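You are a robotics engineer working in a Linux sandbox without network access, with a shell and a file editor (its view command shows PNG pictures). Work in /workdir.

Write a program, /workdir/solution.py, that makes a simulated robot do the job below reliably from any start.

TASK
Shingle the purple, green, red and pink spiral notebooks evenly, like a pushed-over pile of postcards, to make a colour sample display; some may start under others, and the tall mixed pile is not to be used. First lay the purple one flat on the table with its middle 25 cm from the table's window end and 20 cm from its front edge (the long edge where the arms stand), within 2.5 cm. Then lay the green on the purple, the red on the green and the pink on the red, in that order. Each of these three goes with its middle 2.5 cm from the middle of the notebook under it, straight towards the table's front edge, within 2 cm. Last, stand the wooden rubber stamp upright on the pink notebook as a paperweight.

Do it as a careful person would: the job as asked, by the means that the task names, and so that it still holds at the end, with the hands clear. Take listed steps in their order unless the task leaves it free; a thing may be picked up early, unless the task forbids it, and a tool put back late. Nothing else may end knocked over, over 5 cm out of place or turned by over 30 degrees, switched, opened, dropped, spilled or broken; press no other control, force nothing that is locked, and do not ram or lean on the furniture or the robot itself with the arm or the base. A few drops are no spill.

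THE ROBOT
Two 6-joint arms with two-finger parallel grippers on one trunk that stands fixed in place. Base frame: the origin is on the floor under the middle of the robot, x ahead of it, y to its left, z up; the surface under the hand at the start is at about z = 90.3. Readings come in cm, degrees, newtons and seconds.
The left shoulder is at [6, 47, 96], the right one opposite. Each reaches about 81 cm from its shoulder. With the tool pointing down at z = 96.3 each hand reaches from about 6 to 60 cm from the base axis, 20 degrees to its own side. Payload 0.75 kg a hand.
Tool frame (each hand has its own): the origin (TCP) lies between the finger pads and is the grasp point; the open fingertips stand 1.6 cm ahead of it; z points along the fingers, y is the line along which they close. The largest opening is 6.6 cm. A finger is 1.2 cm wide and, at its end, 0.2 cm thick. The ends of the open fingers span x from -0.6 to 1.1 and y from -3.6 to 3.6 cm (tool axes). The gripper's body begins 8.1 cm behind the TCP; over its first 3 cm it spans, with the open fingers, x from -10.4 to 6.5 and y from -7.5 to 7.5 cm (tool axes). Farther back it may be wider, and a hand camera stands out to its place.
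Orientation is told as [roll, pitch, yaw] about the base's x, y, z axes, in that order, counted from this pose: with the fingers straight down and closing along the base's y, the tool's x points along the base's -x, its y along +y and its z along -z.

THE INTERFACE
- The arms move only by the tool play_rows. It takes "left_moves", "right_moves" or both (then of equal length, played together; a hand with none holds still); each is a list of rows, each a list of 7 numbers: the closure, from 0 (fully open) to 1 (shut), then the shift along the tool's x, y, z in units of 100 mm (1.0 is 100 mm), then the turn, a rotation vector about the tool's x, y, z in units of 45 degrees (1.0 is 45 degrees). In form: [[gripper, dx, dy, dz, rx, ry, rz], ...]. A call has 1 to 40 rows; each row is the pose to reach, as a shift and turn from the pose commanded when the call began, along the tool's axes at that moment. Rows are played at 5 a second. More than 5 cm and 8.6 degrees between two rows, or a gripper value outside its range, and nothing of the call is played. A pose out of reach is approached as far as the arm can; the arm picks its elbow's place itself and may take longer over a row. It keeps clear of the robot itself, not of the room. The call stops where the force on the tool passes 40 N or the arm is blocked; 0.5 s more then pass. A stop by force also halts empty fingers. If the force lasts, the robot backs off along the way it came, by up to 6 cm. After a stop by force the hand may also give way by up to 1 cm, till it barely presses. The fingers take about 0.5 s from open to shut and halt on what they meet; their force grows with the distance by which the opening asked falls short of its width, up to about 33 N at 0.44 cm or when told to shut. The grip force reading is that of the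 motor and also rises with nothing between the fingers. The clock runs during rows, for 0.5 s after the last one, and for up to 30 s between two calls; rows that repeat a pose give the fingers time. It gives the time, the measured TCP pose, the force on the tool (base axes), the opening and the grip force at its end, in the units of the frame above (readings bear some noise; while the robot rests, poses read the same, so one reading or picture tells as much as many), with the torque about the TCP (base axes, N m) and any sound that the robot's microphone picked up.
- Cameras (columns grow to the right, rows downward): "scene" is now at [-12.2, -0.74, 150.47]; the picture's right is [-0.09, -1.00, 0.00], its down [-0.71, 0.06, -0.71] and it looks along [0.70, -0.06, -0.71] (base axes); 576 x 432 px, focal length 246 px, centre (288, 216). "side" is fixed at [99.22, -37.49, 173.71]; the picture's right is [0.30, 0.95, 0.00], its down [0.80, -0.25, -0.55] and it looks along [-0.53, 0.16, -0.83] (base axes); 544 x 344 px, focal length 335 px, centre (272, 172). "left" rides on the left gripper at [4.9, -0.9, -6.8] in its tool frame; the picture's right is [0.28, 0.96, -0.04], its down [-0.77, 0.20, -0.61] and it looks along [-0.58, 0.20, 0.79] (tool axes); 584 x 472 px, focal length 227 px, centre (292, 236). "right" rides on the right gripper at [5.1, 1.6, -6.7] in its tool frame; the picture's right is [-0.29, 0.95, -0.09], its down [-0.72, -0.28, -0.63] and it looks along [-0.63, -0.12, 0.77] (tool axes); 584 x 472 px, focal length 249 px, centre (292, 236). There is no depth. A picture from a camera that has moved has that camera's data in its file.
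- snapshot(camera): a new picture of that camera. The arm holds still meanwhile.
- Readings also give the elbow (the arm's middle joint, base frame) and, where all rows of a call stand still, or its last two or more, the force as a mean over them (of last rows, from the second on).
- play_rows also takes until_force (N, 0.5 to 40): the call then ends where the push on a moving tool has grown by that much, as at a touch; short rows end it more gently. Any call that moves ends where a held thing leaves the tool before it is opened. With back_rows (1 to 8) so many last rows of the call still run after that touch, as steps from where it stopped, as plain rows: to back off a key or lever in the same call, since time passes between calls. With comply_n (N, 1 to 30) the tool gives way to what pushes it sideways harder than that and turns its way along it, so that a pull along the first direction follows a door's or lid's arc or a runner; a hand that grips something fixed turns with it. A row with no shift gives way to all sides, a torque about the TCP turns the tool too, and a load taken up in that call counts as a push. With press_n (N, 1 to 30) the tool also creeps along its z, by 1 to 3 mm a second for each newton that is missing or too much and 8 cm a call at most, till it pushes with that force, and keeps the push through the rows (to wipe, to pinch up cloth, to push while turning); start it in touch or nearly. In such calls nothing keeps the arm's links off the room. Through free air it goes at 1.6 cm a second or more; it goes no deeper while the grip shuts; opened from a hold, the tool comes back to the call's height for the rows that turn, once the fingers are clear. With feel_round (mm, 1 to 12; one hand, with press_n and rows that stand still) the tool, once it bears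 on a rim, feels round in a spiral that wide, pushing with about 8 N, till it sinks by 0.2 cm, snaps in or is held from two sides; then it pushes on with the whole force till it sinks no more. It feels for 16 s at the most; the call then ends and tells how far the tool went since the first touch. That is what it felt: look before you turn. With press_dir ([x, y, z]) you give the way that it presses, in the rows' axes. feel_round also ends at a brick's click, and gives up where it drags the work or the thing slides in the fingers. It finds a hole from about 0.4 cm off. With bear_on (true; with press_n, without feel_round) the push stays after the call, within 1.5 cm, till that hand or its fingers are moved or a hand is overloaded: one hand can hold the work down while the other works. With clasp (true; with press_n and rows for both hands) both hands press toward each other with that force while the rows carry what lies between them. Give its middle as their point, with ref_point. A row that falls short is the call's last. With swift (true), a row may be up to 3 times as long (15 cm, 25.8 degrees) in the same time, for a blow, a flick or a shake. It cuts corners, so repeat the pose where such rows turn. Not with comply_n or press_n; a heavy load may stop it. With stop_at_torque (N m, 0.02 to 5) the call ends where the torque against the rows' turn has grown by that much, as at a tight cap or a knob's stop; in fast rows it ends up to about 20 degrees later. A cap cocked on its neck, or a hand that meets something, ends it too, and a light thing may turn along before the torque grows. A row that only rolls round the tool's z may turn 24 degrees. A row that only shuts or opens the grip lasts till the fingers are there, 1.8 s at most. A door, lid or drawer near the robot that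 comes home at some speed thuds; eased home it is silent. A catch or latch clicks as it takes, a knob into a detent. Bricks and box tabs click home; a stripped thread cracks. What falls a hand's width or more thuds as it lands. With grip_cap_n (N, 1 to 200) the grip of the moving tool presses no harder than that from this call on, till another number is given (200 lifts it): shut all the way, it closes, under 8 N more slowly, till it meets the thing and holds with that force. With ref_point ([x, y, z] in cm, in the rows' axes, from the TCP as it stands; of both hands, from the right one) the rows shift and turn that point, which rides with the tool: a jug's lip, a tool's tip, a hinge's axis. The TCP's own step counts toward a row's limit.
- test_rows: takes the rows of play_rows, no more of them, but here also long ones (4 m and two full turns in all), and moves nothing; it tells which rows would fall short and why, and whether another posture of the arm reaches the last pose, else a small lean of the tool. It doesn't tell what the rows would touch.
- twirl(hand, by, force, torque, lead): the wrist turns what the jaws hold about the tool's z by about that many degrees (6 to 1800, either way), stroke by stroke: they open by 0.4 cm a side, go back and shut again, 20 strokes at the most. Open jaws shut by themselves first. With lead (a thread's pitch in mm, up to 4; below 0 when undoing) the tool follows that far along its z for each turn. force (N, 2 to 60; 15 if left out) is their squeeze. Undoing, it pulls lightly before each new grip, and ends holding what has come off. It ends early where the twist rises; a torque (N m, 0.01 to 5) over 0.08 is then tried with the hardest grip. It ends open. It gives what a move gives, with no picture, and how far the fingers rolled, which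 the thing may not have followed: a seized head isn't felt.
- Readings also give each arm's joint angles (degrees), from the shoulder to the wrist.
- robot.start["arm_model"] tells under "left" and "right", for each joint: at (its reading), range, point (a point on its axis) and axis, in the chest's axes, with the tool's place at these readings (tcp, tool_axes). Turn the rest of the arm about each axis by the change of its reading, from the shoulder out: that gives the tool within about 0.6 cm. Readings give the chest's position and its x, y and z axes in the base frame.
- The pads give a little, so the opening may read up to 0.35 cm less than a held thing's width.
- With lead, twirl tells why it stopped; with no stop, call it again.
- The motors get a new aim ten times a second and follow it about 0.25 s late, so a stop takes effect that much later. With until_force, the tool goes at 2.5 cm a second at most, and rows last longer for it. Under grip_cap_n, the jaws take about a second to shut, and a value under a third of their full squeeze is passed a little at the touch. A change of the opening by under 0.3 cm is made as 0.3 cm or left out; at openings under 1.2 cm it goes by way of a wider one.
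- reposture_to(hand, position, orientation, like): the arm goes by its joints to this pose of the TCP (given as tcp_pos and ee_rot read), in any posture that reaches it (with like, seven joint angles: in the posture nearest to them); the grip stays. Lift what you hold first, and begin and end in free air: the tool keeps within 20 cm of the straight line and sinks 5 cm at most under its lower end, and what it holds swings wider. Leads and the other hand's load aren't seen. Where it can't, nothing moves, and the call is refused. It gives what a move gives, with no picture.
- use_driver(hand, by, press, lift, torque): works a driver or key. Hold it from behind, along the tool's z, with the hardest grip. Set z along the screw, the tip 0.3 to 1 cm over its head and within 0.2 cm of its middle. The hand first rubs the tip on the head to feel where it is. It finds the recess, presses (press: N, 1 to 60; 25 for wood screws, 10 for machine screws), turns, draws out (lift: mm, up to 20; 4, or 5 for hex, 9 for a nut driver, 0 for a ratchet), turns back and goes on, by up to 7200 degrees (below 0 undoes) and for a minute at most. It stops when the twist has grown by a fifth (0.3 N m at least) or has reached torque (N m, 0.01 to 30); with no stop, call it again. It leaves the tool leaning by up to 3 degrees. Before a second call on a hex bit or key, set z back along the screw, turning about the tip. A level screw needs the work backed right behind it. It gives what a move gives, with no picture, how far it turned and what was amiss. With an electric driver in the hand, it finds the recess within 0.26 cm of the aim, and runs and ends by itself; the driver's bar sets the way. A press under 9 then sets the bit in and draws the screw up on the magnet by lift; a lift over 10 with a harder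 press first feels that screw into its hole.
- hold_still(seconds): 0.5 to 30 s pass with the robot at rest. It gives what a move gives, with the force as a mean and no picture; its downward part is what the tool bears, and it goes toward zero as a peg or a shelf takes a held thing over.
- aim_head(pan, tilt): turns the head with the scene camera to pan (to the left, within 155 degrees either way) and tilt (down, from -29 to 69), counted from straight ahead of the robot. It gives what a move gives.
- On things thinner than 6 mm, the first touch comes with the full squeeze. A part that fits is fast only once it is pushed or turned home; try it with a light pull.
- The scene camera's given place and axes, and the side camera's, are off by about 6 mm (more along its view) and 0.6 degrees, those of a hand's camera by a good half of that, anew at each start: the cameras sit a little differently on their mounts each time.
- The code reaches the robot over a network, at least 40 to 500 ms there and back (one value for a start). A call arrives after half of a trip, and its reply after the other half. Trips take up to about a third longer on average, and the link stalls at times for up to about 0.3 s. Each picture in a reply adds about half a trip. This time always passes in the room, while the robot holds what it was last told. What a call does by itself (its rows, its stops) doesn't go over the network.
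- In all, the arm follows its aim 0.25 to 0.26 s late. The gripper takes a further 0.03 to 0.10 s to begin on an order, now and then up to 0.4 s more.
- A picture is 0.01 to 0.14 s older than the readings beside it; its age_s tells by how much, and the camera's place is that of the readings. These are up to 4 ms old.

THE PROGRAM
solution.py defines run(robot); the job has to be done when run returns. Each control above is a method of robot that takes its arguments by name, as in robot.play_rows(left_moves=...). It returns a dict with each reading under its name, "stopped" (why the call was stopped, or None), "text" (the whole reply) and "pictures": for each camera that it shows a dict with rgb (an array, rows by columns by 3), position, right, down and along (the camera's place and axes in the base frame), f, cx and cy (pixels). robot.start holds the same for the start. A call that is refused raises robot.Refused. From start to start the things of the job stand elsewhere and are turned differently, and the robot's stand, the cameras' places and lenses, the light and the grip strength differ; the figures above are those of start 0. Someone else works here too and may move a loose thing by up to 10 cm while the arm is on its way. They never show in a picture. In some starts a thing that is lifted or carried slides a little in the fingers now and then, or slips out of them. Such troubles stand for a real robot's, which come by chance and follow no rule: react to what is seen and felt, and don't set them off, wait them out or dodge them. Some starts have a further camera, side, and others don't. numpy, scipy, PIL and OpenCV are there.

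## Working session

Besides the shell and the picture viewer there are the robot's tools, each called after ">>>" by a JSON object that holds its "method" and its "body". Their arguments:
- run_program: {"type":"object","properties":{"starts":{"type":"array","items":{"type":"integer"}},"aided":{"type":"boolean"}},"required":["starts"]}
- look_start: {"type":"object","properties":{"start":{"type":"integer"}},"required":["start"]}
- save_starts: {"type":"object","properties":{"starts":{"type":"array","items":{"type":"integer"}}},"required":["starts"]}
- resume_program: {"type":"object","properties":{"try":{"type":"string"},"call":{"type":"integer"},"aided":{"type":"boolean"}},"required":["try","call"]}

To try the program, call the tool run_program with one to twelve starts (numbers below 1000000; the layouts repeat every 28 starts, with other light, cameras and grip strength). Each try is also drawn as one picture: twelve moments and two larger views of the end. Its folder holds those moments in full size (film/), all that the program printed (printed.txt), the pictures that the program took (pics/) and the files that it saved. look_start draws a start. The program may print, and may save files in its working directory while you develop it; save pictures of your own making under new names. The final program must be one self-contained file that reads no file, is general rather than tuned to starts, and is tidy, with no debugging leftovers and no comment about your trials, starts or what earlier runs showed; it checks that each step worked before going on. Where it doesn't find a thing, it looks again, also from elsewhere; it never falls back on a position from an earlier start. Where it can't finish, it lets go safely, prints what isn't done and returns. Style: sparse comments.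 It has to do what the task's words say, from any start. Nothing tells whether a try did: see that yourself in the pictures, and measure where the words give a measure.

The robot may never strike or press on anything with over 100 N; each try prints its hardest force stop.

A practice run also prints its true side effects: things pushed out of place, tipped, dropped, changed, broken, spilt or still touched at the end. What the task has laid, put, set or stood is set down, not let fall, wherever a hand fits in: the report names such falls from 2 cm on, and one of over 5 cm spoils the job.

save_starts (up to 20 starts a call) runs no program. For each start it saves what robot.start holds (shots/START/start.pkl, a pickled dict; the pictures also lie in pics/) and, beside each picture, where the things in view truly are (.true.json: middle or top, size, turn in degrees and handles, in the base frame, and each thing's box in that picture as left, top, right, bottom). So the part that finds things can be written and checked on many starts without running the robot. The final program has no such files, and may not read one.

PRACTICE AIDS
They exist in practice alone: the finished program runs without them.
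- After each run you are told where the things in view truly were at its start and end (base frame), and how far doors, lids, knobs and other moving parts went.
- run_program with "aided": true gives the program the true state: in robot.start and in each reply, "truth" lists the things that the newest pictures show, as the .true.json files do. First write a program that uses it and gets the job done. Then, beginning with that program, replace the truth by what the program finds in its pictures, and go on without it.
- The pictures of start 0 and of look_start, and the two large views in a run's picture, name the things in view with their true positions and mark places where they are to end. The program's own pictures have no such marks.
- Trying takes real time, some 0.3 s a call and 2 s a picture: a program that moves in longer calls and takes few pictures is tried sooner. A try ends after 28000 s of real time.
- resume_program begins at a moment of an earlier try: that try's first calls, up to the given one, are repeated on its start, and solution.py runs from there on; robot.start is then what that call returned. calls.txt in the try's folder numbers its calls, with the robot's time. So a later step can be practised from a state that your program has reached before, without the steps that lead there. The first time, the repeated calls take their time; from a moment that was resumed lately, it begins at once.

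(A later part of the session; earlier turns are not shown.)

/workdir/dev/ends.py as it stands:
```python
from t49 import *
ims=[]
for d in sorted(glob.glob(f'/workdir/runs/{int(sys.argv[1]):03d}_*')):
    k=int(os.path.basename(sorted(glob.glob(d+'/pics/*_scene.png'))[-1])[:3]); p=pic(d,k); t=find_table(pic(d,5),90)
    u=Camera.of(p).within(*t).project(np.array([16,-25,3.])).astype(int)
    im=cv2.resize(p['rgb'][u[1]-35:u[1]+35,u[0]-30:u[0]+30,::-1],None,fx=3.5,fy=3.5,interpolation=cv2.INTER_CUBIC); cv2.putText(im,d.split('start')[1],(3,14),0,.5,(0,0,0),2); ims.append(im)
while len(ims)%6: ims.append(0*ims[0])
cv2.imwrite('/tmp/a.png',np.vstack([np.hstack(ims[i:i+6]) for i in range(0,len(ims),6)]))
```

```bash
cd /workdir; cmp solution.py dev/final_66.py && echo same; wc -l solution.py; cd dev; python3 ends.py 67; ls /workdir/runs | grep '^067'
```

```text
same
1311 solution.py
067_start568
067_start569
067_start570
067_start571
067_start572
067_start573
067_start574
067_start575
067_start576
067_start577
067_start578
067_start579
```

```bash
cd /workdir/runs/067_start571; ls; cat printed.txt; grep -n -i "left the tool" calls.txt | head
```

```text
calls.txt
film
film.png
pics
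printed.txt
solution.py
Setback: the right arm stopped: stopped in row 2 (right hand): the held thing left the tool; the commanded pose is now the measured one
Done.
```

View /tmp/a.png

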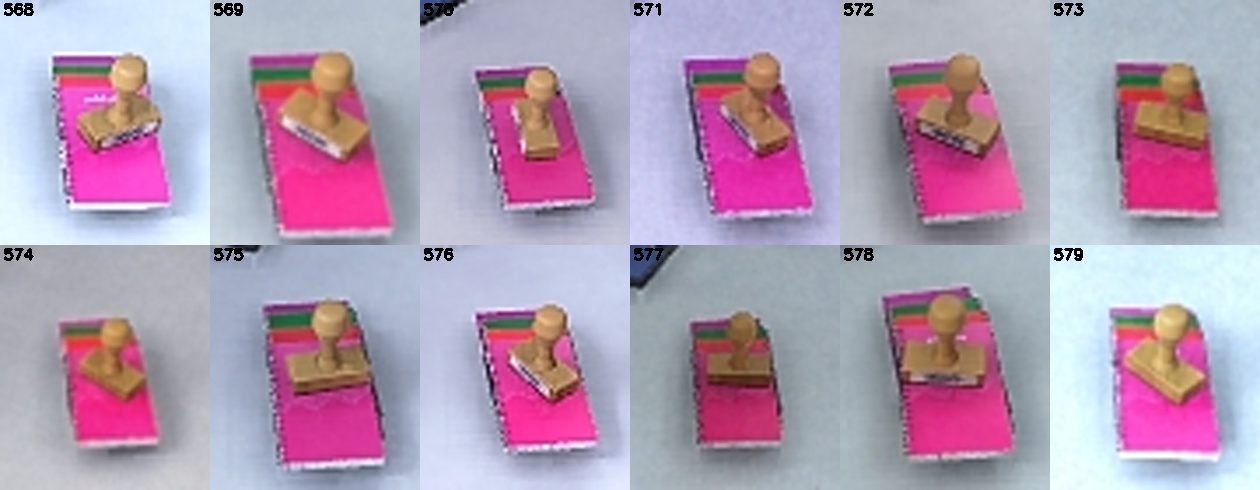

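View /workdir/runs/067_start571/film.png

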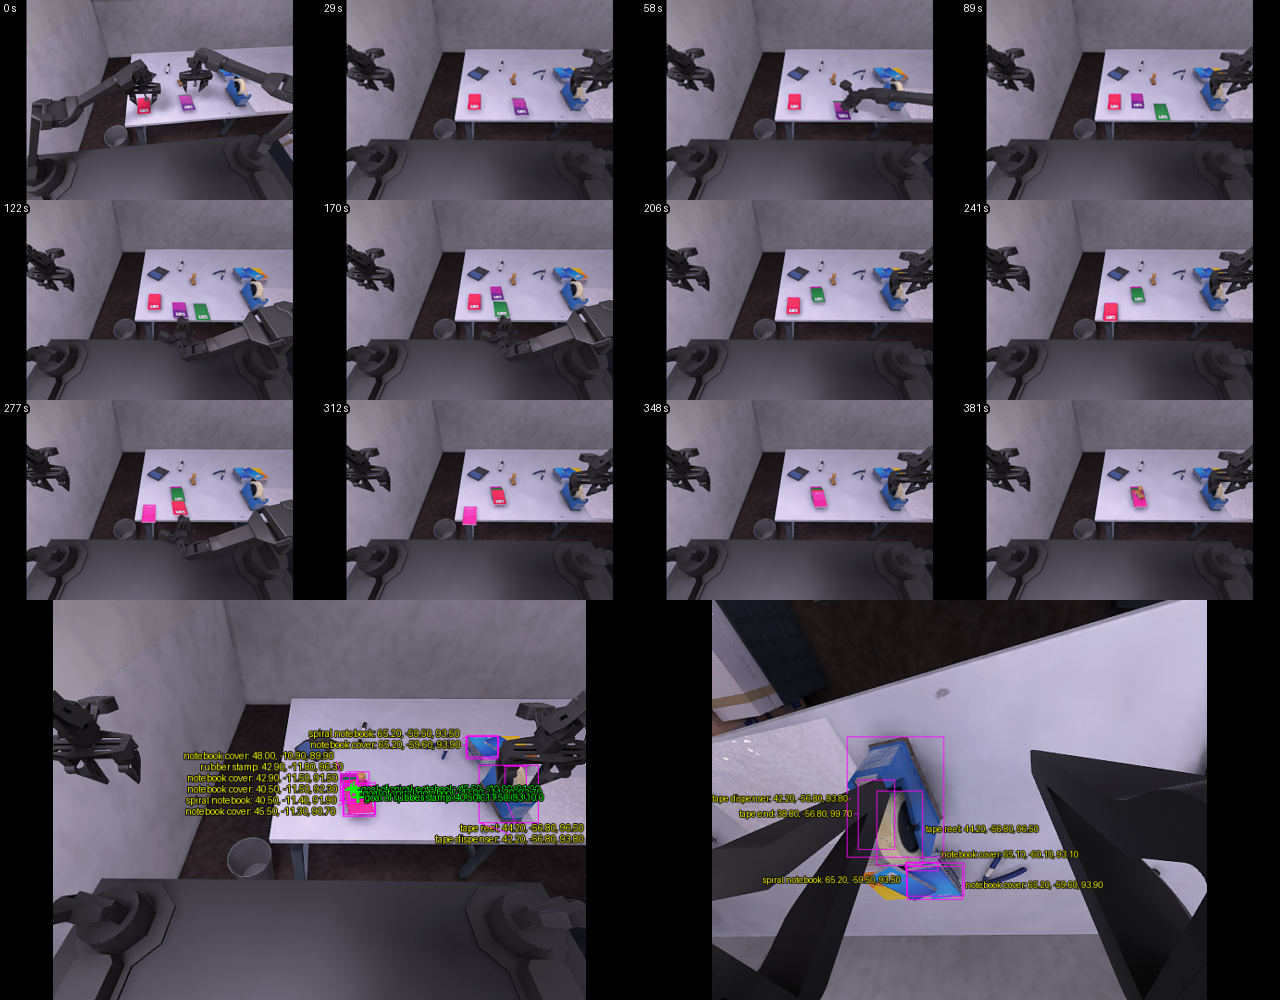

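```bash
cd /workdir/runs/067_start571; wc -l calls.txt; grep -n -i -E "stop|left the|thud" calls.txt | cut -c1-250 | head -20; head -5 calls.txt | cut -c1-250; ls pics | wc -l; ls film
```

```text
292 calls.txt
1 2.6 s play_rows
2 4.4 s play_rows
3 5.6 s aim_head
4 5.7 s snapshot
5 7.6 s snapshot
154
00_0s.png
01_29s.png
02_58s.png
03_89s.png
04_122s.png
05_170s.png
06_206s.png
07_241s.png
08_277s.png
09_312s.png
10_348s.png
11_381s.png
```

```bash
cd /workdir; python3 -m py_compile solution.py && echo compiles; cmp solution.py runs/067_start571/solution.py && echo "same as tried"; grep -n -E "open\(|imread|imwrite|pickle|truth|\.save\(|DEV" solution.py | head; grep -n -E "^(import|from) " solution.py
```

```text
compiles
same as tried
9:from contextlib import contextmanager, suppress
10:from dataclasses import dataclass, replace
11:from functools import cached_property
12:from itertools import permutations, takewhile
14:import cv2
15:import numpy as np
16:from scipy import ndimage
17:from scipy.optimize import least_squares
18:from scipy.spatial.transform import Rotation
```

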